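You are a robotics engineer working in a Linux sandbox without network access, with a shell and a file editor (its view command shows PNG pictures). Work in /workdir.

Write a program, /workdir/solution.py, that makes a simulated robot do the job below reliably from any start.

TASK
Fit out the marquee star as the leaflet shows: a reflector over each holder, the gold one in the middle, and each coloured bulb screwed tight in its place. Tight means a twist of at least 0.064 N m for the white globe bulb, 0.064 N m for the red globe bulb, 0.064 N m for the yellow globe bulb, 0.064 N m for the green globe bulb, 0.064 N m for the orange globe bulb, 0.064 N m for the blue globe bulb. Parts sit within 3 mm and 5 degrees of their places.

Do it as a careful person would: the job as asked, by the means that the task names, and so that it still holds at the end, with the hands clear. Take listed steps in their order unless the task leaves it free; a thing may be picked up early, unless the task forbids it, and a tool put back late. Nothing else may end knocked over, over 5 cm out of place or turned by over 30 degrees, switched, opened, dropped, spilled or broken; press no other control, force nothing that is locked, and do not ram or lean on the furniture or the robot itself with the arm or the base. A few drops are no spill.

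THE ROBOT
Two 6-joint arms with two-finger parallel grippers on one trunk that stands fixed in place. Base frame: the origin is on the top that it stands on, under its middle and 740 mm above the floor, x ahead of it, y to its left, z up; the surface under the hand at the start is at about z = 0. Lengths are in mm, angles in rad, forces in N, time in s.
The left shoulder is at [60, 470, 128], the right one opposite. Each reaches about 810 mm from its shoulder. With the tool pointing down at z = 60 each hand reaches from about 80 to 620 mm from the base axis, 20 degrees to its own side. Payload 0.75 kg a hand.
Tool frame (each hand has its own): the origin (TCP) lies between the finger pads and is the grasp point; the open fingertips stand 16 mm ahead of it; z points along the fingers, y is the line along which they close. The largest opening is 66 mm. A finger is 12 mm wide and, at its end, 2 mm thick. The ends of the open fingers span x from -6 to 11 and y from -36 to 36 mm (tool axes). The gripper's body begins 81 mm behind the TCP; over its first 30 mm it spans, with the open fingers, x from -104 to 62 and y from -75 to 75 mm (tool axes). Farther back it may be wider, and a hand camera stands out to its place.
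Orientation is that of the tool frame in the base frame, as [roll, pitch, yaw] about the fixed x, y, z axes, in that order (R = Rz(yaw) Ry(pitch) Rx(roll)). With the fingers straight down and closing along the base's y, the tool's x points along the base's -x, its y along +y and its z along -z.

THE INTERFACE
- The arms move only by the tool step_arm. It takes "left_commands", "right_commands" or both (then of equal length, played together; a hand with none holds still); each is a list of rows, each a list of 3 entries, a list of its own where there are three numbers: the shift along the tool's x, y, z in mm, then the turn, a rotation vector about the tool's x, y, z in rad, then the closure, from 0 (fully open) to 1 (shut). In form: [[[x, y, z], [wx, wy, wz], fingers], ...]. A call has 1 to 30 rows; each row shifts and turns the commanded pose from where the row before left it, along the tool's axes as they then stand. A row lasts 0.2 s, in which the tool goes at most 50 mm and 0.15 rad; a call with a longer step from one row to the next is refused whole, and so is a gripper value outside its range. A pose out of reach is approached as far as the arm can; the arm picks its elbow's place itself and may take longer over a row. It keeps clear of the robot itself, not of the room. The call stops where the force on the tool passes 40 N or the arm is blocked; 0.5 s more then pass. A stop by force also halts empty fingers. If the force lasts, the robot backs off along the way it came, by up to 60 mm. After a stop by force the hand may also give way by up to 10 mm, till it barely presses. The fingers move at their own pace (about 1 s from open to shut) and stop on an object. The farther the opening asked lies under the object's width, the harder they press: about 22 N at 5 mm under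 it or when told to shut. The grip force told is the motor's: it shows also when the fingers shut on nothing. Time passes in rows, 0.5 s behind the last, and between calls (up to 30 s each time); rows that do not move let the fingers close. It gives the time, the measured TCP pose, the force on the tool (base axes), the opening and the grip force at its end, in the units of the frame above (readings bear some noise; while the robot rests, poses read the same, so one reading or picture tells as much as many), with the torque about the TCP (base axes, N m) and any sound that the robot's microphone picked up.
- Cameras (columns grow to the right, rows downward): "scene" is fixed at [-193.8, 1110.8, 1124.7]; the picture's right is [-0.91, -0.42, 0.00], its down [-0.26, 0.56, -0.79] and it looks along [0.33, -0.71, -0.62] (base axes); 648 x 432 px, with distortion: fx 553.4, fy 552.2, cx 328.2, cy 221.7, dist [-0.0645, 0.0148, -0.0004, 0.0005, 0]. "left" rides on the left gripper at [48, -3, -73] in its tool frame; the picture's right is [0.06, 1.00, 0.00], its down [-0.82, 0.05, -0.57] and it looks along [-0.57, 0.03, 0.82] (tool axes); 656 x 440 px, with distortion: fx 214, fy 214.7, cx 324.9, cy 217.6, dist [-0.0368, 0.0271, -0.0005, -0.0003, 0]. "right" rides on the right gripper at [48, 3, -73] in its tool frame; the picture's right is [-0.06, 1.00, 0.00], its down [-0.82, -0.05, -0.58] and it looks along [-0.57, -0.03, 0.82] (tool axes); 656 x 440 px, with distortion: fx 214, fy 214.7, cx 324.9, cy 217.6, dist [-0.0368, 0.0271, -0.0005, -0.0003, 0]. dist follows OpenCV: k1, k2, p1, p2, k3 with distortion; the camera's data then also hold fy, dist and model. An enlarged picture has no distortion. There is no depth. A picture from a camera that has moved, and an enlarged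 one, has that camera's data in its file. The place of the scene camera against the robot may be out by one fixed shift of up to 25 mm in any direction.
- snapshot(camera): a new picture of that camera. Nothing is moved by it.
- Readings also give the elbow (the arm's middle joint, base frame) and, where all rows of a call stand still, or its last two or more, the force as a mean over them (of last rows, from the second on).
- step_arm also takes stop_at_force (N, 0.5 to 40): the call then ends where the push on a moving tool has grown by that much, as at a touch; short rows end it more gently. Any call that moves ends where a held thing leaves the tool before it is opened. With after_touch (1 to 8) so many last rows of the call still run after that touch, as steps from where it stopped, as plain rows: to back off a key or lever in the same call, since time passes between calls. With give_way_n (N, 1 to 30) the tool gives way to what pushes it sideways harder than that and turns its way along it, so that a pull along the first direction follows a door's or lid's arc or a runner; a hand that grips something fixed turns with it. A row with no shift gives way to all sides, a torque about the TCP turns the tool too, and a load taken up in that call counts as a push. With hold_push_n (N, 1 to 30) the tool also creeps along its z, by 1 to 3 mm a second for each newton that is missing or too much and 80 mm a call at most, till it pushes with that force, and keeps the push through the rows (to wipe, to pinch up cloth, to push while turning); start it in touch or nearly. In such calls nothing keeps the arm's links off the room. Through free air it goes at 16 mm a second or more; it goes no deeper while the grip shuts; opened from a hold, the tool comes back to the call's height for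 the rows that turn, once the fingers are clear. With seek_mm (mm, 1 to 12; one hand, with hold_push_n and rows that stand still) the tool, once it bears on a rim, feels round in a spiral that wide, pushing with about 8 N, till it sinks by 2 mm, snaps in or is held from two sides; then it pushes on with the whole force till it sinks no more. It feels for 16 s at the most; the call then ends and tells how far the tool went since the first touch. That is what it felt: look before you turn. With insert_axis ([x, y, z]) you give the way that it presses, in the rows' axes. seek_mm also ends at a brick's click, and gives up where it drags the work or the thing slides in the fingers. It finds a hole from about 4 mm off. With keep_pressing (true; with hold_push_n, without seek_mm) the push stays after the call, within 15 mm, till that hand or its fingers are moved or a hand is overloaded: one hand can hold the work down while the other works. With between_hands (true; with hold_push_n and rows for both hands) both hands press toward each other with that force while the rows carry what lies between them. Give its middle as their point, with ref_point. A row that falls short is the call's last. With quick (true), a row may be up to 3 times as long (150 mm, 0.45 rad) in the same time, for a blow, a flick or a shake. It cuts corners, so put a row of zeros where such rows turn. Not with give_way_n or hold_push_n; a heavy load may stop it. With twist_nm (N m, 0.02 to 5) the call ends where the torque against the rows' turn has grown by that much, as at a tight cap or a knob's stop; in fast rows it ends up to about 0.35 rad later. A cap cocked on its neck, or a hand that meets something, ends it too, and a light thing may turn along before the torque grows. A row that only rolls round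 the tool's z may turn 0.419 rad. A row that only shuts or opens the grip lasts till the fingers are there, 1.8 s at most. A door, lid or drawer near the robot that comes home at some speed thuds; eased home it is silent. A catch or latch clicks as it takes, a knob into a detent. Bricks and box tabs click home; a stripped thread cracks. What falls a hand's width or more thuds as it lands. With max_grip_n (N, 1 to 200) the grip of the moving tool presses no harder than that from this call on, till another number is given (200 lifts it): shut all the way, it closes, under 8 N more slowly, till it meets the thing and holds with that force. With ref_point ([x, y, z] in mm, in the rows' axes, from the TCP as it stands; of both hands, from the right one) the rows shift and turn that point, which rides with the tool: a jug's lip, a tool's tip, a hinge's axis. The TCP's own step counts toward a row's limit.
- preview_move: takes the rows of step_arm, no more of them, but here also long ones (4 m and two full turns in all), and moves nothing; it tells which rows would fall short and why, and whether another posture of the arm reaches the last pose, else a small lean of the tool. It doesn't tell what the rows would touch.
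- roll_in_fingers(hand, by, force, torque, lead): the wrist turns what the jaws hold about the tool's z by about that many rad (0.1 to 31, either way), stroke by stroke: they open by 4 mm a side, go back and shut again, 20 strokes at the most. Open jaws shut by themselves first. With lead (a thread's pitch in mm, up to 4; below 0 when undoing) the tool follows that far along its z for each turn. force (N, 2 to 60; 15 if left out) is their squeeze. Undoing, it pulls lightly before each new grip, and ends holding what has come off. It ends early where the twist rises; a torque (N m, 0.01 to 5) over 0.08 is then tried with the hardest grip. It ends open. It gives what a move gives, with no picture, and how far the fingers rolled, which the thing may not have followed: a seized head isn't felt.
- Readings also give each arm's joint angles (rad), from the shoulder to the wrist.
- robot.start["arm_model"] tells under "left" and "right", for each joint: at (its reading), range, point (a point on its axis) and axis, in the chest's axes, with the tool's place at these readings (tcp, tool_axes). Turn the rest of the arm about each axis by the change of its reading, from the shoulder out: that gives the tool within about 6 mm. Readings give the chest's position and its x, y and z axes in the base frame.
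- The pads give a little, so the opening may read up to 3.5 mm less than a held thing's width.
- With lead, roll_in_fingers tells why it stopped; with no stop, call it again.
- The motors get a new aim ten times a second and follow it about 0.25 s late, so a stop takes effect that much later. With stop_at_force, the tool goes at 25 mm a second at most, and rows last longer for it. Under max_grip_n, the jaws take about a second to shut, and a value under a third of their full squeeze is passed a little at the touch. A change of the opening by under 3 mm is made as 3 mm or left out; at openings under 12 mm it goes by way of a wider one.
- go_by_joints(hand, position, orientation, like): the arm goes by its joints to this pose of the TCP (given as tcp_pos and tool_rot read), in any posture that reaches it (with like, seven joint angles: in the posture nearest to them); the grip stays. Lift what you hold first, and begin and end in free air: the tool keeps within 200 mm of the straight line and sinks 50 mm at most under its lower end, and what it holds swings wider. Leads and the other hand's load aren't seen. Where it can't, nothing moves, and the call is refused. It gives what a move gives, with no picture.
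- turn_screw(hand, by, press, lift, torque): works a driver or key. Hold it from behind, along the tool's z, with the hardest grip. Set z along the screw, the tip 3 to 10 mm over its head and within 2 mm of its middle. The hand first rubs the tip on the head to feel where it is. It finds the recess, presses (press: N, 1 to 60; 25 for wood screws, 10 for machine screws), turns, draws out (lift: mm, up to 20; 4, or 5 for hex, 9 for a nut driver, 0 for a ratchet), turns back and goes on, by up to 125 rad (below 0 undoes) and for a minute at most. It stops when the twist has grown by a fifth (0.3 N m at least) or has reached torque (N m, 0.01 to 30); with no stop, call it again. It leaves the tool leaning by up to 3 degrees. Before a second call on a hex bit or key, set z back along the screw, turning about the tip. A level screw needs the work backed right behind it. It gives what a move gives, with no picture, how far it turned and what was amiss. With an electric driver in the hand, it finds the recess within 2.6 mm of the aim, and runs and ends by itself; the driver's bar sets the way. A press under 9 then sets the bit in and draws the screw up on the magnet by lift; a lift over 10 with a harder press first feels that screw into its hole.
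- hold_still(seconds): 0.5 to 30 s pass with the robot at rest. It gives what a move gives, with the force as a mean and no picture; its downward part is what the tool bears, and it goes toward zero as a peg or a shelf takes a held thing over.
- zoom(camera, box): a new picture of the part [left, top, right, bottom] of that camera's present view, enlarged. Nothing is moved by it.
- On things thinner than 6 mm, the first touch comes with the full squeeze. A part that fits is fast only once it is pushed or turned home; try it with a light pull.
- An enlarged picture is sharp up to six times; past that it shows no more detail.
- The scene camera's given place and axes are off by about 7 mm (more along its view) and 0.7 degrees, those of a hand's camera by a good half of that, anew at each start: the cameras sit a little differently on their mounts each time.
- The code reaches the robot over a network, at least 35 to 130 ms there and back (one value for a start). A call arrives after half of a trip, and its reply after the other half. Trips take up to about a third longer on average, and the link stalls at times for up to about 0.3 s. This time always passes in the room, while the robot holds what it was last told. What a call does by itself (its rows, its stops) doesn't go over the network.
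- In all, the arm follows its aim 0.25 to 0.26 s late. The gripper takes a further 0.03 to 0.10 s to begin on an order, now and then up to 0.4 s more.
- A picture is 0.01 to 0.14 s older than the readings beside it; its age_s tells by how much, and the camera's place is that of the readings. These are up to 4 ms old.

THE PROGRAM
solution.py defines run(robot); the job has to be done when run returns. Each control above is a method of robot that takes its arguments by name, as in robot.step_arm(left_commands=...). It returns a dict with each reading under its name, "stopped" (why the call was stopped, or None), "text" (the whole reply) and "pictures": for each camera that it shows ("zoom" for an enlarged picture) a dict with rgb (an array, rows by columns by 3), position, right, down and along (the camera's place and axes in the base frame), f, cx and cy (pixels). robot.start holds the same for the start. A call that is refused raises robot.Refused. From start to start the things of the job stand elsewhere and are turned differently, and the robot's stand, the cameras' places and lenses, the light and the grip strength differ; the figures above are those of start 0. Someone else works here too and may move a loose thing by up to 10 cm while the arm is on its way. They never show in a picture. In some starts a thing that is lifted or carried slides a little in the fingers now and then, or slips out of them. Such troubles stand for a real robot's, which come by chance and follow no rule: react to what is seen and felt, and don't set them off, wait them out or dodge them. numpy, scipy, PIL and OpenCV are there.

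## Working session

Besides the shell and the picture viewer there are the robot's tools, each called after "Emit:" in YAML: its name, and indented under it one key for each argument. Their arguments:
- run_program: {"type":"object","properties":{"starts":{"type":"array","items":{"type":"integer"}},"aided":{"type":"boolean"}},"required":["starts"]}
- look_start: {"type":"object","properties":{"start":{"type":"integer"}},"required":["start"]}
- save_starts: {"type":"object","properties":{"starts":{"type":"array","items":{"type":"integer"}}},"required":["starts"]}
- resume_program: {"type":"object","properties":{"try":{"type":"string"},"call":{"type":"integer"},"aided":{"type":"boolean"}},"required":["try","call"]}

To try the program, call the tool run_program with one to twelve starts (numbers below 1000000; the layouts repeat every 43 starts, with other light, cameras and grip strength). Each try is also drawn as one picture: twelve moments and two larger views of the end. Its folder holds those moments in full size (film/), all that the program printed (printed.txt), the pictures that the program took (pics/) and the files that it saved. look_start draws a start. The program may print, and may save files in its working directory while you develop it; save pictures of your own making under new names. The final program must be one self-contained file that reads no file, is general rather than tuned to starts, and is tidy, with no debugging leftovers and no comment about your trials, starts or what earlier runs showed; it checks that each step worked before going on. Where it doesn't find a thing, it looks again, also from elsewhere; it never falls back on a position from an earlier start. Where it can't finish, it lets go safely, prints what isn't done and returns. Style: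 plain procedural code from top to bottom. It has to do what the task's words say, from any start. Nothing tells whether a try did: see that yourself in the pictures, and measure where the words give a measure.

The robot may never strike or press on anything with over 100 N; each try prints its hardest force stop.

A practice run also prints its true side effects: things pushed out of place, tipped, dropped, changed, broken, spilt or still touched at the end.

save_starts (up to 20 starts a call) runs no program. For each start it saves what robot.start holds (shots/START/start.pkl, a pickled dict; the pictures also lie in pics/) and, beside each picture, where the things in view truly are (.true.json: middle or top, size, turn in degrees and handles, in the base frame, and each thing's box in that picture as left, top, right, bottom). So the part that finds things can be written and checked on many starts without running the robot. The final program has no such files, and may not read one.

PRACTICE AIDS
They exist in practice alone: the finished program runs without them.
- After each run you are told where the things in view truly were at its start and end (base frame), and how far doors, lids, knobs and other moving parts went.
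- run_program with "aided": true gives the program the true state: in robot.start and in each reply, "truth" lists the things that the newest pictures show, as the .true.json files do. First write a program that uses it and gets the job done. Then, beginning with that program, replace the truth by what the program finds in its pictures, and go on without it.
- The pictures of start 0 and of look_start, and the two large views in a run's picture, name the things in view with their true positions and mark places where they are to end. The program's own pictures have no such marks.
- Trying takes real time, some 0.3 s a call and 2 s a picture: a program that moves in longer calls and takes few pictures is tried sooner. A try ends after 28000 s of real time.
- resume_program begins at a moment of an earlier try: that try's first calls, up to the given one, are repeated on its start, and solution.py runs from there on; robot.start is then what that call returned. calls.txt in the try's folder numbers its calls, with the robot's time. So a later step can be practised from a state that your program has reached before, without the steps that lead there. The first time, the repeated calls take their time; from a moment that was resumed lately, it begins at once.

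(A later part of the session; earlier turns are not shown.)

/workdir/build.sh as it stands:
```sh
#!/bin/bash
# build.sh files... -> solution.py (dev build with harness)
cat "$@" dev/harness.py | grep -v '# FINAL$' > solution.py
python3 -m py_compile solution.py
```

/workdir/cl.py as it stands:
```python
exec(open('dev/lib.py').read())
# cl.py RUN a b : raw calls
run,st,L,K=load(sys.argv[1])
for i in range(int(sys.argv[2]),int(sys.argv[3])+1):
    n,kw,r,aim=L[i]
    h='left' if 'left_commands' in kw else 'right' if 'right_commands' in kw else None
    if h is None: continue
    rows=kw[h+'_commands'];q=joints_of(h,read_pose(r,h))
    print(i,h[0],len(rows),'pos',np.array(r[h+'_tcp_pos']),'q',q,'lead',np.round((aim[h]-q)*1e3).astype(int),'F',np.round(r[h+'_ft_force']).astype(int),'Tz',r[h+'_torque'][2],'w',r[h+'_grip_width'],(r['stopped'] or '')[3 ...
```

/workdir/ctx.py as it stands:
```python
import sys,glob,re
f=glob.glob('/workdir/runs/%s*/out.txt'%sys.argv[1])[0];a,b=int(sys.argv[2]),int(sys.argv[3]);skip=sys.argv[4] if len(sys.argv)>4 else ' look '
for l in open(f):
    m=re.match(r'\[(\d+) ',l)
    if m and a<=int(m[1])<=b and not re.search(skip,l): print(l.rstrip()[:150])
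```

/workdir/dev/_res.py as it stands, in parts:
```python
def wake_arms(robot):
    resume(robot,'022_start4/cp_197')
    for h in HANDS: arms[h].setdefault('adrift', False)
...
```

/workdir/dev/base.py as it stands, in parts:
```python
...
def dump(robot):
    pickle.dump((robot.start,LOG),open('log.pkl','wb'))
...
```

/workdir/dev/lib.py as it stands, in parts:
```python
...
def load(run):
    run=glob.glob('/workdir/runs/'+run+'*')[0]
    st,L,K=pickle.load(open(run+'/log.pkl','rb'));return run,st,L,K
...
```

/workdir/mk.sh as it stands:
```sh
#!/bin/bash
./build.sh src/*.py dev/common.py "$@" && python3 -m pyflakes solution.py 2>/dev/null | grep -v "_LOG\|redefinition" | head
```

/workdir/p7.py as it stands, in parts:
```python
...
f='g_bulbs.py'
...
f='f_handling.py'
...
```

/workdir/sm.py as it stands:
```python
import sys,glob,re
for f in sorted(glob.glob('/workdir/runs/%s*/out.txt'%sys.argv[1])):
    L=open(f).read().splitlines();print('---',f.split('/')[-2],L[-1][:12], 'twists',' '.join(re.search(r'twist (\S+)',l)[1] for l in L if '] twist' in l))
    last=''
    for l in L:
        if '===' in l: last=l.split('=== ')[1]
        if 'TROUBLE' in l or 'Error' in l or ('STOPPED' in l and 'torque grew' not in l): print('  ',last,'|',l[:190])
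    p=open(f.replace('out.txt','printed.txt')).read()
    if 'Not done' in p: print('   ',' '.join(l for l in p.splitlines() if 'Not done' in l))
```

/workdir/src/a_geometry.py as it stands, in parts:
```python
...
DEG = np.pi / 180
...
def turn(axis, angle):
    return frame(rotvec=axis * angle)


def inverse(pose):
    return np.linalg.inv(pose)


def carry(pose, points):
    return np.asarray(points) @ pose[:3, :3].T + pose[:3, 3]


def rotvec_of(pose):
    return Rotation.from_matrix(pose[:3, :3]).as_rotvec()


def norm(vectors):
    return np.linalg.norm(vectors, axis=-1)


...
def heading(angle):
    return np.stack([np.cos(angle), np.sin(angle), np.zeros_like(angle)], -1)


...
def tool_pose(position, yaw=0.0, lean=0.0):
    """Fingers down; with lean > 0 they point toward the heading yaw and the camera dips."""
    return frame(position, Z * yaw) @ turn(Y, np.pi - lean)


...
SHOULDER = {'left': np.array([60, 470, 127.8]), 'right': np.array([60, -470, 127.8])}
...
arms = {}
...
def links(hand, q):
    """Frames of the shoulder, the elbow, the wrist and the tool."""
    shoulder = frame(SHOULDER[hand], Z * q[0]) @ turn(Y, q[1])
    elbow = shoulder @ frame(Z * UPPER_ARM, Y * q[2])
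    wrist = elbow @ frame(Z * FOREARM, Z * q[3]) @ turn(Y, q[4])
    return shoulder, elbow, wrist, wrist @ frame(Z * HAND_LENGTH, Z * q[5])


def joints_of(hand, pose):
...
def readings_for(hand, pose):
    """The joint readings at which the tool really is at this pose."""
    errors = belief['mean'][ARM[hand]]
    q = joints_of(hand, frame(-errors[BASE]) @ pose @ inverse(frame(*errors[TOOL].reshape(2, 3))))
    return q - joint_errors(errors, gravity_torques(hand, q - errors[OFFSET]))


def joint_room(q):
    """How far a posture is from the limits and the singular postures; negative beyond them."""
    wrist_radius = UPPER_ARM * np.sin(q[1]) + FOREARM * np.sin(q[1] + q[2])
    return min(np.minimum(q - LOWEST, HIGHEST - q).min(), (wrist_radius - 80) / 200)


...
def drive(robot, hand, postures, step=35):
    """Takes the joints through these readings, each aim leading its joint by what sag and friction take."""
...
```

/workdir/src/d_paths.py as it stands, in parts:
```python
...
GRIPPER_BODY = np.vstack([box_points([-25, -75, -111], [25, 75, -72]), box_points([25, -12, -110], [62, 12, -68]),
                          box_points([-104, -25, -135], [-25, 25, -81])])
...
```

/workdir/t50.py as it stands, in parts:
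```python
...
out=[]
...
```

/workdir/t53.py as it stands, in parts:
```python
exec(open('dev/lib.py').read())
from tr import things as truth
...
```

Emit:
run_program:
  starts: [0,14,23,6]

```text
start 0: the program ran to its end; ended at 1069 s after 869 calls; force stops 0; side effects: none; picture: runs/024_start0/film.png
truly, at the start (base frame, mm): gold reflector middle [542.0, 235.0, 16.0], turned 14.0 degrees; silver reflector middle [469.0, 273.0, 20.0], turned -90.0 degrees; silver reflector middle [279.0, 168.0, 20.0], turned -90.0 degrees; silver reflector middle [374.0, 168.0, 20.0], turned -90.0 degrees; silver reflector middle [469.0, 168.0, 20.0], turned -90.0 degrees; silver reflector middle [204.0, 256.0, 15.0], turned -70.0 degrees; white globe bulb middle [361.0, -440.0, 20.0], turned 12.0 degrees; red globe bulb middle [339.0, -231.0, 33.0], turned 86.0 degrees; yellow globe bulb middle [500.0, -414.0, 31.0], turned -106.0 degrees; green globe bulb middle [469.0, -262.0, 42.0], turned -90.0 degrees; orange globe bulb middle [529.0, -345.0, 31.0], turned 88.0 degrees; blue globe bulb middle [220.0, -433.0, 20.0], turned 79.0 degrees; marquee star middle [376.0, -47.0, 32.0], turned -90.0 degrees; black project board middle [374.0, -47.0, 13.0], turned -90.0 degrees; marquee star leaflet middle [647.0, -63.0, 133.0], turned -89.0 degrees; blue t-shirt middle [353.0, 485.0, 46.0], its own corners (two of the hem, then the upper outer ends) [[310.0, 386.0, 2.0], [328.0, 418.0, 1.0], [392.0, 388.0, 30.0], [378.0, 389.0, 4.0]], the middle of its top edge [374.0, 543.0, 79.0], 12% lying open
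truly, at the end (base frame, mm): gold reflector middle [352.0, -48.0, 45.0], turned -47.0 degrees; silver reflector middle [433.0, -48.0, 45.0], turned -24.0 degrees; silver reflector middle [285.0, -95.0, 45.0], turned -56.0 degrees; silver reflector middle [286.0, 1.0, 45.0], turned -104.0 degrees; silver reflector middle [378.0, 30.0, 45.0], turned -59.0 degrees; silver reflector middle [377.0, -126.0, 45.0], turned 33.0 degrees; white globe bulb middle [352.0, -48.0, 68.0], turned -151.0 degrees; red globe bulb middle [434.0, -48.0, 68.0], turned -83.0 degrees; yellow globe bulb middle [378.0, 30.0, 68.0], turned -159.0 degrees; green globe bulb middle [286.0, 1.0, 68.0], turned -91.0 degrees; orange globe bulb middle [285.0, -95.0, 68.0], turned -46.0 degrees; blue globe bulb middle [220.0, -433.0, 20.0], turned 79.0 degrees; blue t-shirt middle [353.0, 485.0, 46.0], its own corners (two of the hem, then the upper outer ends) [[310.0, 386.0, 2.0], [328.0, 418.0, 1.0], [392.0, 388.0, 30.0], [378.0, 389.0, 4.0]], the middle of its top edge [374.0, 543.0, 79.0], 12% lying open; marquee star middle [376.0, -48.0, 32.0], turned -90.0 degrees; black project board middle [374.0, -47.0, 13.0], turned -90.0 degrees
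Not done: the blue bulb.

start 14: the program ran to its end; ended at 1704 s after 939 calls; force stops 0; side effects: star bulb green is still touched; picture: runs/024_start14/film.png
truly, at the start (base frame, mm): gold reflector middle [203.0, 304.0, 15.0], turned -46.0 degrees; silver reflector middle [542.0, 254.0, 16.0], turned -104.0 degrees; silver reflector middle [290.0, 147.0, 20.0], turned -80.0 degrees; silver reflector middle [379.0, 155.0, 20.0], turned -6.0 degrees; silver reflector middle [469.0, 168.0, 20.0], turned -90.0 degrees; silver reflector middle [279.0, 273.0, 20.0], turned -90.0 degrees; white globe bulb middle [374.0, -367.0, 42.0], turned -90.0 degrees; red globe bulb middle [374.0, -262.0, 42.0], turned -90.0 degrees; yellow globe bulb middle [527.0, -402.0, 31.0], turned -113.0 degrees; green globe bulb middle [534.0, -212.0, 31.0], turned 57.0 degrees; orange globe bulb middle [279.0, -262.0, 42.0], turned -90.0 degrees; blue globe bulb middle [365.0, -462.0, 20.0], turned -28.0 degrees; marquee star middle [376.0, -47.0, 32.0], turned -90.0 degrees; black project board middle [374.0, -47.0, 13.0], turned -90.0 degrees; marquee star leaflet middle [648.0, -65.0, 133.0], turned -90.0 degrees; blue t-shirt middle [353.0, 485.0, 46.0], its own corners (two of the hem, then the upper outer ends) [[310.0, 386.0, 2.0], [328.0, 418.0, 1.0], [392.0, 388.0, 30.0], [378.0, 389.0, 4.0]], the middle of its top edge [374.0, 543.0, 79.0], 12% lying open
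truly, at the end (base frame, mm): gold reflector middle [352.0, -47.0, 45.0], turned 69.0 degrees; silver reflector middle [378.0, -125.0, 45.0], turned -155.0 degrees; silver reflector middle [286.0, -96.0, 45.0], turned 33.0 degrees; silver reflector middle [434.0, -47.0, 45.0], turned 94.0 degrees; silver reflector middle [285.0, 1.0, 45.0], turned -54.0 degrees; silver reflector middle [378.0, 31.0, 45.0], turned 123.0 degrees; white globe bulb middle [352.0, -47.0, 68.0], turned -14.0 degrees; red globe bulb middle [434.0, -47.0, 68.0], turned -48.0 degrees; yellow globe bulb middle [377.0, 31.0, 68.0], turned -106.0 degrees; green globe bulb middle [233.0, -326.0, 234.0], turned 102.0 degrees; orange globe bulb middle [286.0, -96.0, 68.0], turned -90.0 degrees; blue globe bulb middle [365.0, -462.0, 20.0], turned -28.0 degrees; blue t-shirt middle [353.0, 485.0, 46.0], its own corners (two of the hem, then the upper outer ends) [[310.0, 386.0, 2.0], [328.0, 418.0, 1.0], [392.0, 388.0, 30.0], [378.0, 389.0, 4.0]], the middle of its top edge [374.0, 543.0, 79.0], 12% lying open; marquee star middle [376.0, -47.0, 32.0], turned -90.0 degrees; black project board middle [374.0, -47.0, 13.0], turned -90.0 degrees
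Not done: the green bulb.
Not done: the blue bulb.

start 23: the program ran to its end; ended at 1188 s after 911 calls; force stops 0; side effects: none; picture: runs/024_start23/film.png
truly, at the start (base frame, mm): gold reflector middle [374.0, 273.0, 20.0], turned -90.0 degrees; silver reflector middle [469.0, 273.0, 20.0], turned -90.0 degrees; silver reflector middle [290.0, 149.0, 20.0], turned -73.0 degrees; silver reflector middle [374.0, 168.0, 20.0], turned -90.0 degrees; silver reflector middle [469.0, 168.0, 20.0], turned -90.0 degrees; silver reflector middle [279.0, 273.0, 20.0], turned -90.0 degrees; white globe bulb middle [436.0, -541.0, 17.0], turned 127.0 degrees; red globe bulb middle [374.0, -262.0, 42.0], turned -90.0 degrees; yellow globe bulb middle [575.0, -348.0, 16.0], turned 16.0 degrees; green globe bulb middle [456.0, -190.0, 35.0], turned 7.0 degrees; orange globe bulb middle [514.0, -299.0, 30.0], turned 162.0 degrees; blue globe bulb middle [282.0, -437.0, 20.0], turned 83.0 degrees; marquee star middle [376.0, -47.0, 32.0], turned -90.0 degrees; black project board middle [374.0, -47.0, 13.0], turned -90.0 degrees; marquee star leaflet middle [648.0, -8.0, 133.0], turned -91.0 degrees
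truly, at the end (base frame, mm): gold reflector middle [351.0, -48.0, 45.0], turned -12.0 degrees; silver reflector middle [285.0, -96.0, 45.0], turned -18.0 degrees; silver reflector middle [376.0, 29.0, 45.0], turned -38.0 degrees; silver reflector middle [376.0, -126.0, 45.0], turned 4.0 degrees; silver reflector middle [284.0, 0.0, 45.0], turned -164.0 degrees; silver reflector middle [433.0, -48.0, 45.0], turned -41.0 degrees; white globe bulb middle [351.0, -49.0, 68.0], turned -178.0 degrees; red globe bulb middle [433.0, -48.0, 68.0], turned -45.0 degrees; yellow globe bulb middle [376.0, 30.0, 68.0], turned -155.0 degrees; green globe bulb middle [285.0, -1.0, 68.0], turned 34.0 degrees; orange globe bulb middle [285.0, -97.0, 68.0], turned -160.0 degrees; blue globe bulb middle [377.0, -126.0, 68.0], turned -87.0 degrees; blue t-shirt middle [353.0, 484.0, 46.0], its own corners (two of the hem, then the upper outer ends) [[311.0, 386.0, 2.0], [329.0, 418.0, 1.0], [392.0, 387.0, 30.0], [379.0, 388.0, 4.0]], the middle of its top edge [374.0, 543.0, 79.0], 12% lying open; marquee star middle [375.0, -48.0, 32.0], turned -90.0 degrees; black project board middle [374.0, -47.0, 13.0], turned -90.0 degrees

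start 6: the program ran to its end; ended at 1122 s after 916 calls; force stops 0; side effects: none; picture: runs/024_start6/film.png
truly, at the start (base frame, mm): gold reflector middle [324.0, 273.0, 20.0], turned -90.0 degrees; silver reflector middle [419.0, 273.0, 20.0], turned -90.0 degrees; silver reflector middle [229.0, 168.0, 20.0], turned -90.0 degrees; silver reflector middle [324.0, 168.0, 20.0], turned -90.0 degrees; silver reflector middle [419.0, 168.0, 20.0], turned -90.0 degrees; silver reflector middle [155.0, 303.0, 15.0], turned 40.0 degrees; white globe bulb middle [255.0, -451.0, 19.0], turned 20.0 degrees; red globe bulb middle [324.0, -262.0, 42.0], turned -90.0 degrees; yellow globe bulb middle [456.0, -401.0, 30.0], turned 116.0 degrees; green globe bulb middle [482.0, -155.0, 31.0], turned -132.0 degrees; orange globe bulb middle [235.0, -190.0, 35.0], turned -8.0 degrees; blue globe bulb middle [207.0, -461.0, 20.0], turned 140.0 degrees; marquee star middle [326.0, -47.0, 32.0], turned -90.0 degrees; black project board middle [324.0, -47.0, 13.0], turned -90.0 degrees; marquee star leaflet middle [594.0, -47.0, 133.0], turned -90.0 degrees; blue t-shirt middle [302.0, 485.0, 46.0], its own corners (two of the hem, then the upper outer ends) [[260.0, 386.0, 2.0], [278.0, 418.0, 2.0], [342.0, 388.0, 30.0], [328.0, 389.0, 4.0]], the middle of its top edge [324.0, 543.0, 79.0], 12% lying open
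truly, at the end (base frame, mm): gold reflector middle [302.0, -46.0, 45.0], turned -80.0 degrees; silver reflector middle [236.0, -95.0, 45.0], turned 6.0 degrees; silver reflector middle [236.0, 2.0, 45.0], turned -138.0 degrees; silver reflector middle [384.0, -45.0, 45.0], turned 17.0 degrees; silver reflector middle [327.0, 32.0, 45.0], turned -54.0 degrees; silver reflector middle [327.0, -124.0, 45.0], turned 157.0 degrees; white globe bulb middle [302.0, -46.0, 68.0], turned 140.0 degrees; red globe bulb middle [384.0, -46.0, 68.0], turned -53.0 degrees; yellow globe bulb middle [327.0, 32.0, 68.0], turned -113.0 degrees; green globe bulb middle [235.0, 2.0, 68.0], turned -75.0 degrees; orange globe bulb middle [236.0, -95.0, 68.0], turned 71.0 degrees; blue globe bulb middle [207.0, -461.0, 20.0], turned 140.0 degrees; blue t-shirt middle [302.0, 485.0, 46.0], its own corners (two of the hem, then the upper outer ends) [[260.0, 386.0, 2.0], [278.0, 418.0, 2.0], [342.0, 388.0, 30.0], [328.0, 389.0, 4.0]], the middle of its top edge [324.0, 543.0, 79.0], 12% lying open; black project board middle [324.0, -47.0, 13.0], turned -90.0 degrees; marquee star middle [326.0, -46.0, 32.0], turned -90.0 degrees
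Not done: the blue bulb.
```

```bash
cd /workdir; python3 sm.py 024; grep -c "arrived off" runs/024*/out.txt; grep -c "star moved" runs/024*/out.txt
```

```text
--- 024_start0 [863 1064] = twists 0.14 0.19 0.16 0.14 0.22
   fit_reflector 1 | [96 147] TROUBLE fit_reflector the part is no longer where it was
   fit_bulb 5 | [825 1013] TROUBLE fit_bulb it found no way there; nothing moved
   fit_bulb 5 | [837 1029] TROUBLE fit_bulb it found no way there; nothing moved
   fit_bulb 5 | [849 1046] TROUBLE fit_bulb it found no way there; nothing moved
   fit_bulb 5 | [861 1062] TROUBLE fit_bulb it found no way there; nothing moved
    Not done: the blue bulb.
--- 024_start14 [938 1701] = twists 0.16 0.13 0.18 0.34
   fit_bulb 3 | [724 840] TROUBLE fit_bulb there is no room to lay a part down
   fit_bulb 3 | [726 866] TROUBLE free_hand there is no room to lay a part down
   fit_bulb 3 | [728 896] TROUBLE free_hand there is no room to lay a part down
   fit_bulb 3 | [730 926] TROUBLE free_hand there is no room to lay a part down
   fit_bulb 3 | [736 960] TROUBLE fit_bulb the bulb is no longer where it was
   fit_bulb 3 | [738 962] TROUBLE free_hand there is no room to lay a part down
   fit_bulb 3 | [740 985] TROUBLE free_hand there is no room to lay a part down
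   fit_bulb 3 | [742 1007] TROUBLE free_hand there is no room to lay a part down
   fit_bulb 5 | [754 1042] TROUBLE fit_bulb the bulb is no longer where it was
   fit_bulb 5 | [756 1044] TROUBLE free_hand there is no room to lay a part down
   fit_bulb 5 | [758 1065] TROUBLE free_hand there is no room to lay a part down
   fit_bulb 5 | [760 1088] TROUBLE free_hand there is no room to lay a part down
   fit_bulb 5 | [843 1220] TROUBLE fit_bulb the hand is not free
   fit_bulb 5 | [845 1224] TROUBLE free_hand there is no room to lay a part down
   fit_bulb 5 | [847 1248] TROUBLE free_hand there is no room to lay a part down
   fit_bulb 5 | [849 1271] TROUBLE free_hand there is no room to lay a part down
   fit_bulb 5 | [864 1315] TROUBLE fit_bulb the hand is not free
   fit_bulb 5 | [866 1319] TROUBLE free_hand there is no room to lay a part down
   fit_bulb 5 | [868 1343] TROUBLE free_hand there is no room to lay a part down
   fit_bulb 5 | [870 1367] TROUBLE free_hand there is no room to lay a part down
   fit_bulb 5 | [879 1400] TROUBLE fit_bulb the bulb is no longer where it was
   fit_bulb 5 | [881 1402] TROUBLE free_hand there is no room to lay a part down
   fit_bulb 5 | [883 1428] TROUBLE free_hand there is no room to lay a part down
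   fit_bulb 5 | [885 1454] TROUBLE free_hand there is no room to lay a part down
   fit_bulb 3 | [919 1531] TROUBLE fit_bulb the hand is not free
   fit_bulb 3 | [921 1536] TROUBLE free_hand there is no room to lay a part down
   fit_bulb 3 | [923 1559] TROUBLE free_hand there is no room to lay a part down
   fit_bulb 3 | [925 1584] TROUBLE free_hand there is no room to lay a part down
   fit_bulb 3 | [931 1619] TROUBLE fit_bulb the bulb is no longer where it was
   fit_bulb 3 | [933 1622] TROUBLE free_hand there is no room to lay a part down
   fit_bulb 3 | [935 1649] TROUBLE free_hand there is no room to lay a part down
   fit_bulb 3 | [937 1675] TROUBLE free_hand there is no room to lay a part down
    Not done: the green bulb. Not done: the blue bulb.
--- 024_start23 [910 1186] = twists 0.15 0.14 0.25 0.13 0.14 0.31
   fit_reflector 0 | [43 77] TROUBLE fit_reflector the part is no longer where it was
--- 024_start6 [914 1120] = twists 0.28 0.13 0.15 0.13 0.14
   fit_reflector 0 | [25 34] STOPPED step_arm stopped in row 10 (right hand): the arm was blocked (upper arm on something outside); the commanded pose is now the measured one
   fit_reflector 0 | [25 38] TROUBLE fit_reflector stopped in row 10 (right hand): the arm was blocked (upper arm on something outside); the commanded pose is now the measured one
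   fit_bulb 5 | [855 1042] TROUBLE fit_bulb the hand did not get to its place
   fit_bulb 5 | [874 1068] TROUBLE fit_bulb the hand did not get to its place
   fit_bulb 5 | [893 1092] TROUBLE fit_bulb the hand did not get to its place
   fit_bulb 5 | [912 1117] TROUBLE fit_bulb the hand did not get to its place
    Not done: the blue bulb.
runs/024_start0/out.txt:4
runs/024_start14/out.txt:0
runs/024_start23/out.txt:0
runs/024_start6/out.txt:2
runs/024_start0/out.txt:1
runs/024_start14/out.txt:1
runs/024_start23/out.txt:0
runs/024_start6/out.txt:0
```

```bash
cd /workdir && python3 ctx.py 024_start0 812 826 ' look '; python3 cl.py 024_start0 813 825; python3 ctx.py 024_start6 22 30; python3 cl.py 024_start6 20 27;  python3 ctx.py 024_start6 836 856; python3 cl.py 024_start6 836 855
```

```text
[813 998] globe on [-0.04 -0.11 25.08]
[814 999] CHECKPOINT 814 after call 814
[814 999] === fit_bulb 5
[817 1002] refit 816 [116 130]
[817 1002] seated 5 [ 0.06 -0.31  1.09] 0.1
[820 1005] globe on [-159.83 -312.98  -32.39]
[823 1008] lies [ 208.98 -440.05   18.71] tilt 86 way -103 score 55
[823 1008] planned right [-55.34  -0.   -14.83] lean 12 58.0
[825 1013] arrived off [-385.41  139.85  -49.85  289.08   18.7   575.21]
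[825 1013] TROUBLE fit_bulb it found no way there; nothing moved
[826 1014] CHECKPOINT 826 after call 826
[826 1014] === fit_bulb 5
813 r 4 pos [281.8 -87.5 120.1] q [ 1.06  0.4   1.48 -0.04  1.07 -0.62] lead [ -5 141 -65  -2  85 -12] F [4 8 1] Tz 0.01 w 51.6 
814 r 9 pos [ 376.5 -119.5  124.4] q [ 0.85  0.59  1.17 -0.04  1.34  0.05] lead [ 206 -234  317    5 -277 -683] F [-6 -6 -2] Tz 0.0 w 51.6 
817 r 12 pos [ 216.3 -437.8   90.4] q [ 0.24 -0.42  2.39 -0.04  1.13  0.06] lead [  602  1001 -1230     0   214   -23] F [4 2 2] Tz -0.01 w 51.6 
820 r 5 pos [ 208.8 -432.8   77.1] q [ 0.5  -0.53  2.52 -0.23  1.02  0.81] lead [-282   99 -124  195  104 -773] F [6 2 1] Tz -0.01 w 51.6 
823 r 1 pos [ 208.5 -432.7   77. ] q [ 0.51 -0.54  2.52 -0.23  1.02  0.81] lead [-16  -1  -3  -4 -12 -19] F [5 3 1] Tz -0.05 w 57.6 
824 r 16 pos [ 205.2 -439.7   68.7] q [ 0.32 -0.47  2.5  -0.1   1.02  1.09] lead [ 170  -68   15 -139  -16 -297] F [-5 -1 -2] Tz 0.0 w 57.6 
825 r 5 pos [ 206.9 -439.9  120.1] q [ 0.32 -0.55  2.36 -0.09  1.25  1.08] lead [  -1   77  140   -7 -226    5] F [ 2 -1 -5] Tz 0.03 w 57.6 
[25 34] STOPPED step_arm stopped in row 10 (right hand): the arm was blocked (upper arm on something outside); the commanded pose is now the measured 
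[25 38] TROUBLE fit_reflector stopped in row 10 (right hand): the arm was blocked (upper arm on something outside); the commanded pose is now the meas
[25 38] CHECKPOINT 25 after call 25
[25 38] === fit_reflector 0
[30 46] arrived off [-13.7   18.41 -32.09  -0.48  22.21 -11.34]
20 l 6 pos [321.2 319.  188.7] q [-0.51  0.04  1.68 -0.03  1.46  1.05] lead [-483 -464  374    0   69 -482] F [-4  2 -2] Tz 0.0 w 66.0 
22 l 6 pos [498.7 317.5 189.7] q [-0.32  0.6   0.93 -0.03  1.65  1.23] lead [-176 -556  726   -1 -193 -177] F [-5  1 -3] Tz 0.04 w 66.0 
24 r 10 pos [ 175.2 -347.   187.9] q [ 0.8  -0.44  2.07  0.01  1.52 -0.75] lead [-111   65 -174    8  -70  894] F [ 1 -1 -1] Tz 0.02 w 66.0 : the arm was blocked (upper arm on some
25 l 13 pos [148.4 319.3 187.7] q [-1.01 -0.39  2.04 -0.03  1.53  0.55] lead [  692   995 -1123     0   121   694] F [ 2 -3  2] Tz -0.03 w 66.0 
27 l 6 pos [318.8 319.2 189.8] q [-0.51  0.03  1.69 -0.02  1.46  1.05] lead [-481 -443  361   -6   64 -484] F [-4  2 -2] Tz 0.03 w 66.0 
[836 1018] globe on [ 0.08 -0.32 25.28]
[837 1020] CHECKPOINT 837 after call 837
[837 1020] === fit_bulb 5
[840 1022] refit 839 [122 132]
[840 1022] seated 5 [-0.17  0.12  1.23] 0.1
[843 1026] globe on [-119.17 -326.44  -33.87]
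[846 1030] lies [ 208.8  -457.5    18.39] tilt 91 way 49 score 57
[846 1030] planned right [-55.34  -0.   -14.83] lean 16 58.0
[850 1037] refit 849 score 27 turned 2.5
[850 1037] hover shift [0.59 0.48 0.68] turn 2.5
[855 1042] TROUBLE fit_bulb the hand did not get to its place
[856 1044] CHECKPOINT 856 after call 856
[856 1044] === fit_bulb 5
836 r 4 pos [232.5 -92.2 122.1] q [ 1.14  0.33  1.57  0.02  1.07 -0.76] lead [-12 156 -88  25 106   8] F [3 6 0] Tz 0.04 w 51.9 
837 r 9 pos [ 325.5 -122.4  127.8] q [ 0.91  0.49  1.32  0.02  1.32 -0.02] lead [ 223 -195  256    2 -250 -748] F [-3 -5 -1] Tz 0.01 w 51.9 
840 r 13 pos [ 213.  -453.4   93. ] q [ 0.08 -0.43  2.38  0.02  1.17 -0.03] lead [  822   910 -1081     5   162    15] F [5 1 2] Tz 0.02 w 51.9 
843 r 13 pos [ 214.  -432.2   70.2] q [ 0.55 -0.16  2.34 -0.26  1.22  1.9 ] lead [ -471  -279    48   285   -46 -1922] F [-3 -3 -1] Tz 0.03 w 51.9 
846 r 1 pos [ 214.4 -432.2   70.4] q [ 0.55 -0.16  2.34 -0.26  1.22  1.9 ] lead [  2   1 -12   3   7   2] F [-3 -1  0] Tz -0.02 w 57.8 
847 r 20 pos [ 213.1 -450.5   64.9] q [ 0.32 -0.18  2.35 -0.16  1.18 -0.47] lead [ 237   18  -26 -103   43 2369] F [4 2 0] Tz -0.04 w 57.8 
850 r 4 pos [ 212.6 -450.7   49. ] q [ 0.31 -0.13  2.38 -0.16  1.11 -0.46] lead [  0 -63 -25   8  68 -13] F [ 1 -1  4] Tz 0.0 w 57.8 
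851 r 2 pos [ 212.5 -450.8   48.7] q [ 0.31 -0.13  2.38 -0.16  1.11 -0.46] lead [ 1 -7 -6 -1  2  1] F [-1 -1  3] Tz -0.02 w 57.8 
852 r 1 pos [ 212.3 -450.8   48.6] q [ 0.31 -0.13  2.38 -0.16  1.11 -0.46] lead [  1 161  -6  -1   2   1] F [1 0 3] Tz -0.01 w 57.8 
853 r 1 pos [ 212.3 -451.    48.1] q [ 0.31 -0.13  2.38 -0.16  1.11 -0.46] lead [  0 170  -8   1   5   0] F [0 0 2] Tz -0.01 w 57.8 
854 r 1 pos [ 212.2 -451.    47.9] q [ 0.32 -0.12  2.38 -0.16  1.11 -0.46] lead [ -1 168  -8   2   5  -2] F [1 0 3] Tz -0.02 w 57.8 
855 r 6 pos [ 212.6 -450.8  122.3] q [ 0.31 -0.42  2.29 -0.15  1.33 -0.49] lead [   0  461   89  -13 -221   34] F [ 0  0 -5] Tz -0.01 w 57.8 
```

```bash
cd /workdir && python3 ctx.py 024_start14 704 726; grep -h "creep" runs/024_start{14,23}/out.txt | cut -c1-70 | head -30; grep -h "star moved" runs/024*/out.txt
```

```text
[705 819] refit 704 [117 132]
[705 819] seated 3 [-0.33  0.17  1.09] 0.2
[708 823] globe on [ 252.61 -220.1   -21.81]
[711 825] lies [ 536.47 -222.78   29.53] tilt 84 way -54 score 44
[711 825] planned right [-41.13 -37.03  14.83] lean 32 58.0
[715 831] refit 714 score 20 turned 25.8
[715 831] hover shift [ 0.22  1.09 -0.29] turn 25.8
[715 831] planned right [-30.11 -27.11  40.51] lean 34 58.0
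[718 834] refit 717 score 29 turned 1.2
[718 834] hover shift [ 0.68 -0.24 -0.98] turn 1.2
[720 836] at part tcp [ 537.11 -222.23   26.64] miss [0.26 0.3  1.62] F [-0.2  0.4  2.4] T [-0.1   0.06 -0.13] w 57.8 0.0
[724 840] refit 723 score 16 turned 0.7
[724 840] grip [-0.69 -0.24  1.16] [-30.58 -27.    40.24] tilt 104.0
[724 840] turning cost inf 32
[724 840] TROUBLE fit_bulb there is no room to lay a part down
[726 866] turning cost inf 32
[726 866] TROUBLE free_hand there is no room to lay a part down
[308 364] creep -0.85 [0.13 0.16 0.14 0.12 0.09]
[313 369] creep -0.75 [0.15 0.18 0.18 0.13 0.14]
[420 485] creep -0.64 [0.12 0.17 0.1  0.15 0.13]
[541 607] creep -0.76 [0.14 0.11 0.11 0.13 0.13]
[543 608] creep -0.66 [0.13 0.09]
[545 610] creep -0.56 [0.12 0.08]
[550 616] creep -0.46 [0.23 0.2  0.18 0.14 0.17]
[682 794] creep -0.85 [0.11 0.06]
[687 799] creep -0.76 [0.14 0.12 0.1  0.09 0.08]
[692 804] creep -0.65 [0.15 0.16 0.08 0.1  0.07]
[697 809] creep -0.57 [0.36 0.36 0.36 0.27 0.32]
[326 405] creep -0.76 [0.13 0.12 0.11 0.14 0.11]
[331 410] creep -0.66 [0.17 0.13 0.15 0.14 0.17]
[410 508] creep -0.96 [0.11 0.1 ]
[415 514] creep -0.86 [0.15 0.14 0.13 0.12 0.15]
[547 689] creep -0.87 [0.12 0.09]
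[553 696] creep -0.67 [0.23 0.27 0.28 0.22 0.23]
[688 892] creep -0.82 [0.14 0.17 0.11 0.12 0.11]
[784 1033] creep -0.70 [0.12 0.12 0.15 0.17 0.1 ]
[890 1165] creep -0.90 [0.12 0.14 0.08 0.1  0.06]
[895 1171] creep -0.81 [0.11 0.12 0.14 0.12 0.13]
[900 1176] creep -0.71 [0.17 0.12 0.09 0.11 0.14]
[905 1182] creep -0.62 [0.34 0.35 0.3  0.29 0.28]
[381 480] star moved [-1.1  -2.44  0.01] [12 30  0 26 37 90] [31 33  1 26 46 93]
[822 1188] star moved [-1.39 -2.8  -0.  ] [ 9 32  1 13 28 50] [23 34 13 13 28 51]
```

```bash
cd /workdir && cat > dev/x2.py <<'EOF'

def run(robot):
    wake_arms(robot)
    h='right';rng=np.random.default_rng(0);out=[]
    drive(robot,h,[readings_for(h,tool_pose([330,-440,150],0,0))])
    start=links(h,arms[h]['aim'])[3]
    n=0
    while n<420:
        a=rng.uniform(-.3,1.3);p=SHOULDER[h]*[1,1,0]+heading(np.array(a))*rng.uniform(115,235)+Z*rng.choice([22,22,35,65,100])
        pose=tool_pose(p,rng.uniform(0,6.3),rng.uniform(0,50)*DEG)@turn(Z,rng.uniform(0,6.3))
        q=joints_of(h,pose)
        if joint_room(q)<0: continue
        n+=1
        poses=[links(h,x)[3] for x in np.linspace(arms[h]['aim'],q,7)]
        rows=[[m[:3,3].tolist(),rotvec_of(m).tolist(),0] for m in [inverse(a)@b for a,b in zip(poses,poses[1:])]]
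        try: t=robot.preview_move(right_commands=rows)['text']
        except robot.Refused as e: t='REFUSED '+str(e)
        out.append((q,t))
    _pickle.dump(out,open('prev.pkl','wb'))
EOF
./mk.sh dev/x2.py
```

```text
(no output)
```

Emit:
run_program:
  starts: [1]

```text
start 1: the program ran to its end; ended at 36 s after 423 calls; force stops 0; side effects: none; picture: runs/025_start1/film.png
truly, at the start (base frame, mm): gold reflector middle [374.0, 273.0, 20.0], turned -90.0 degrees; silver reflector middle [469.0, 273.0, 20.0], turned -90.0 degrees; silver reflector middle [307.0, 157.0, 20.0], turned -177.0 degrees; silver reflector middle [374.0, 168.0, 20.0], turned -90.0 degrees; silver reflector middle [469.0, 168.0, 20.0], turned -90.0 degrees; silver reflector middle [279.0, 273.0, 20.0], turned -90.0 degrees; white globe bulb middle [245.0, -454.0, 20.0], turned -23.0 degrees; red globe bulb middle [374.0, -262.0, 42.0], turned -90.0 degrees; yellow globe bulb middle [489.0, -481.0, 17.0], turned 65.0 degrees; green globe bulb middle [445.0, -215.0, 31.0], turned 90.0 degrees; orange globe bulb middle [279.0, -262.0, 42.0], turned -90.0 degrees; blue globe bulb middle [401.0, -462.0, 20.0], turned -38.0 degrees; marquee star middle [376.0, -47.0, 32.0], turned -90.0 degrees; black project board middle [374.0, -47.0, 13.0], turned -90.0 degrees; marquee star leaflet middle [644.0, -47.0, 133.0], turned -90.0 degrees
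truly, at the end (base frame, mm): gold reflector middle [374.0, 273.0, 20.0], turned -90.0 degrees; silver reflector middle [469.0, 273.0, 20.0], turned -90.0 degrees; silver reflector middle [307.0, 157.0, 20.0], turned -177.0 degrees; silver reflector middle [374.0, 168.0, 20.0], turned -90.0 degrees; silver reflector middle [469.0, 168.0, 20.0], turned -90.0 degrees; silver reflector middle [279.0, 273.0, 20.0], turned -90.0 degrees; white globe bulb middle [245.0, -454.0, 20.0], turned -23.0 degrees; red globe bulb middle [374.0, -262.0, 42.0], turned -90.0 degrees; yellow globe bulb middle [489.0, -481.0, 17.0], turned 65.0 degrees; green globe bulb middle [445.0, -215.0, 31.0], turned 90.0 degrees; orange globe bulb middle [279.0, -262.0, 42.0], turned -90.0 degrees; blue globe bulb middle [401.0, -462.0, 20.0], turned -38.0 degrees; marquee star middle [376.0, -47.0, 32.0], turned -90.0 degrees; black project board middle [374.0, -47.0, 13.0], turned -90.0 degrees; marquee star leaflet middle [644.0, -47.0, 133.0], turned -90.0 degrees
```

```bash
cd /workdir && python3 - <<'EOF'
import pickle,re,collections
O=pickle.load(open('runs/025_start1/prev.pkl','rb'))
c=collections.Counter(re.sub(r'-?[0-9.]+','N',t)[:330] for q,t in O)
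for k,v in c.most_common(6): print(v,k)
print([t for q,t in O if 'itself' in t or 'self' in t][:1])
st=pickle.load(open('runs/025_start1/log.pkl','rb'))[0];print([j['range'] for j in st['arm_model']['right']['joints']] if 'joints' in st['arm_model']['right'] else st['arm_model']['right'].keys())
EOF
```

```text
275 every row is in reach
64 right hand would fall short: row N (row N: the arm would meet the robot's body; short by N mm and N rad; no clear posture reaches the last pose from here; it does with the tool turned by [N, N, N] rad about the base axes)
38 right hand would fall short: row N, N (row N: the arm would meet the robot's body; short by N mm and N rad; no clear posture reaches the last pose from here)
31 right hand would fall short: row N (row N: the arm would meet the robot's body; short by N mm and N rad; no clear posture reaches the last pose from here)
11 right hand would fall short: row N, N (row N: the arm would meet the robot's body; short by N mm and N rad; no clear posture reaches the last pose from here; it does with the tool turned by [N, N, N] rad about the base axes)
1 right hand would fall short: row N, N, N (row N: the arm would meet the robot's body; short by N mm and N rad; no clear posture reaches the last pose from here)
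[]
dict_keys(['at', 'range', 'point', 'axis', 'slides', 'tcp', 'tool_axes'])
```

```bash
cd /workdir && cat > t54.py <<'EOF'
exec(open('dev/lib.py').read())
from scipy.optimize import minimize
import re
O=pickle.load(open('runs/025_start1/prev.pkl','rb'));print(pickle.load(open('runs/025_start1/log.pkl','rb'))[0]['arm_model']['right']['range'])
h='right';ok=np.array(['every' in t for q,t in O]);Q=np.array([q for q,t in O])
short=np.array([float(re.search(r'short by (\S+) mm',t)[1]) if not 'every' in t else 0 for q,t in O])
T=np.array([links(h,q)[3] for q in Q]);W=np.array([links(h,q)[2][:3,3] for q in Q])
P=np.array([carry(t,GRIPPER_BODY) for t in T])
def rad(p): return norm((p-SHOULDER[h])[...,:2])
def report(name,f):
    o=np.argsort(f);err=np.array([(ok[f<t].sum()+(~ok)[f>=t].sum()) for t in f[o]]);print(name,'best thr %.1f'%f[o][err.argmin()],'errors',err.min(),'max bad %.1f'%f[~ok].max(),'min ok %.1f'%f[ok].min())
report('q2',-Q[:,2]*100);report('wrist r',rad(W));report('tcp r',rad(T[:,:3,3]));report('body r',rad(P).min(1))
for d in (40,70,100,130): report('axis %d'%d,rad(T[:,:3,3]-d*T[:,:3,2]))
for x in (-104,-60,-30,30,62):
    for d in (80,110): report('pt %d %d'%(x,d),np.minimum(rad(np.array([carry(t,[x,0,-d]) for t in T])),rad(T[:,:3,3]-100*T[:,:3,2])))
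import matplotlib
EOF
python3 t54.py 2>&1 | head -30
```

```text
[[-3.05433, 3.05433], [-1.81514, 1.22173], [0.0, 0.0], [0.03491, 3.10669], [-3.05433, 3.05433], [-1.8326, 2.19911], [-3.05433, 3.05433]]
q2 best thr -248.8 errors 60 max bad -219.3 min ok -265.9
wrist r best thr 164.9 errors 80 max bad 273.4 min ok 83.9
tcp r best thr 147.5 errors 77 max bad 231.6 min ok 116.1
body r best thr 85.2 errors 73 max bad 130.0 min ok 6.3
axis 40 best thr 161.3 errors 59 max bad 212.0 min ok 114.6
axis 70 best thr 176.8 errors 63 max bad 197.4 min ok 114.9
axis 100 best thr 168.2 errors 63 max bad 207.4 min ok 106.2
axis 130 best thr 167.3 errors 67 max bad 227.2 min ok 95.9
pt -104 80 best thr 138.0 errors 118 max bad 207.4 min ok 23.6
pt -104 110 best thr 135.4 errors 115 max bad 207.4 min ok 23.5
pt -60 80 best thr 150.7 errors 93 max bad 207.4 min ok 60.7
pt -60 110 best thr 150.2 errors 92 max bad 207.4 min ok 57.5
pt -30 80 best thr 158.5 errors 76 max bad 202.5 min ok 87.1
pt -30 110 best thr 163.8 errors 73 max bad 207.4 min ok 85.8
pt 30 80 best thr 150.7 errors 70 max bad 192.4 min ok 97.1
pt 30 110 best thr 148.7 errors 72 max bad 207.4 min ok 88.1
pt 62 80 best thr 150.7 errors 94 max bad 196.1 min ok 76.4
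pt 62 110 best thr 150.7 errors 90 max bad 207.4 min ok 77.6
Traceback (most recent call last):
  File "/workdir/t54.py", line 16, in <module>
    import matplotlib
ModuleNotFoundError: No module named 'matplotlib'
```

```bash
cd /workdir && sed -i '/^report/d;/^for d in/,$d' t54.py && cat >> t54.py <<'EOF'
def segd(P,a,b):
    t=np.clip(((P-a)*(b-a)).sum(-1)/((b-a)**2).sum(-1),0,1);return norm(P-a-t[...,None]*(b-a))
S=SHOULDER[h];E=np.array([carry(links(h,q-[0,.197,0,0,0,0])[0],Z*300) for q in Q])
def pts(L): return np.einsum('nij,kj->nki',T[:,:3,:3],np.array(L,float))+T[:,None,:3,3]
for y in (30,50,75):
  for z in (-40,-70,-100):
    p=pts([[0,y,z],[0,-y,z]]);report('col rail %d %d'%(y,z),segd(p,S*[1,1,0],S).min(1))
from scipy.special import expit
def model(x):
    r=pts([[x[0],x[1],x[2]],[x[0],-x[1],x[2]]]);c=pts([[x[3],0,x[4]]]);w=pts([[0,0,x[5]]])
    col=lambda p:segd(p,S*[1,1,0],S*[1,1,0]+Z*x[9]).min(1)
    return np.min([col(r)-x[6],col(c)-x[7],col(w)-x[8]],0)
best=None
for s in range(6):
    x0=np.array([0,60,-70,50,-70,-130,120,120,120,150])+np.random.default_rng(s).normal(0,15,10)
    r=minimize(lambda x:np.logaddexp(0,-model(x)*(2*ok-1)/4).sum(),x0,method='Powell')
    print(r.x.round(),'%.1f'%r.fun,((model(r.x)>0)!=ok).sum())
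EOF
python3 t54.py 2>&1 | tail -16
```

```text
[[-3.05433, 3.05433], [-1.81514, 1.22173], [0.0, 0.0], [0.03491, 3.10669], [-3.05433, 3.05433], [-1.8326, 2.19911], [-3.05433, 3.05433]]
col rail 30 -40 best thr 144.6 errors 58 max bad 204.2 min ok 88.4
col rail 30 -70 best thr 146.2 errors 52 max bad 189.2 min ok 95.2
col rail 30 -100 best thr 152.7 errors 48 max bad 185.7 min ok 101.5
col rail 50 -40 best thr 133.9 errors 58 max bad 201.3 min ok 72.5
col rail 50 -70 best thr 132.0 errors 51 max bad 186.2 min ok 80.7
col rail 50 -100 best thr 139.1 errors 45 max bad 171.3 min ok 94.5
col rail 75 -40 best thr 116.9 errors 71 max bad 200.4 min ok 56.5
col rail 75 -70 best thr 128.7 errors 63 max bad 185.4 min ok 66.8
col rail 75 -100 best thr 132.1 errors 55 max bad 178.8 min ok 82.9
[  -6.   25.  -92.    2.    3. -125.  176.  142.  109.   32.] 83.8 37
[   8.   42.   -9.    9.   23. -123.  126.   94.  194.   35.] 67.4 23
[   2.   38.  -37.  -61. -152. -161.  145.  167.  197.   33.] 54.3 25
[   8.   42.   -8.    6.   -5. -126.  126.   38.  196.   34.] 67.4 22
[   2.   37.  -56.  -54. -159. -130.  154.  175.   96.   34.] 69.6 26
[   8.   42.   -8.   31.  -64. -126.  125.  109.  195.   35.] 67.4 22
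```

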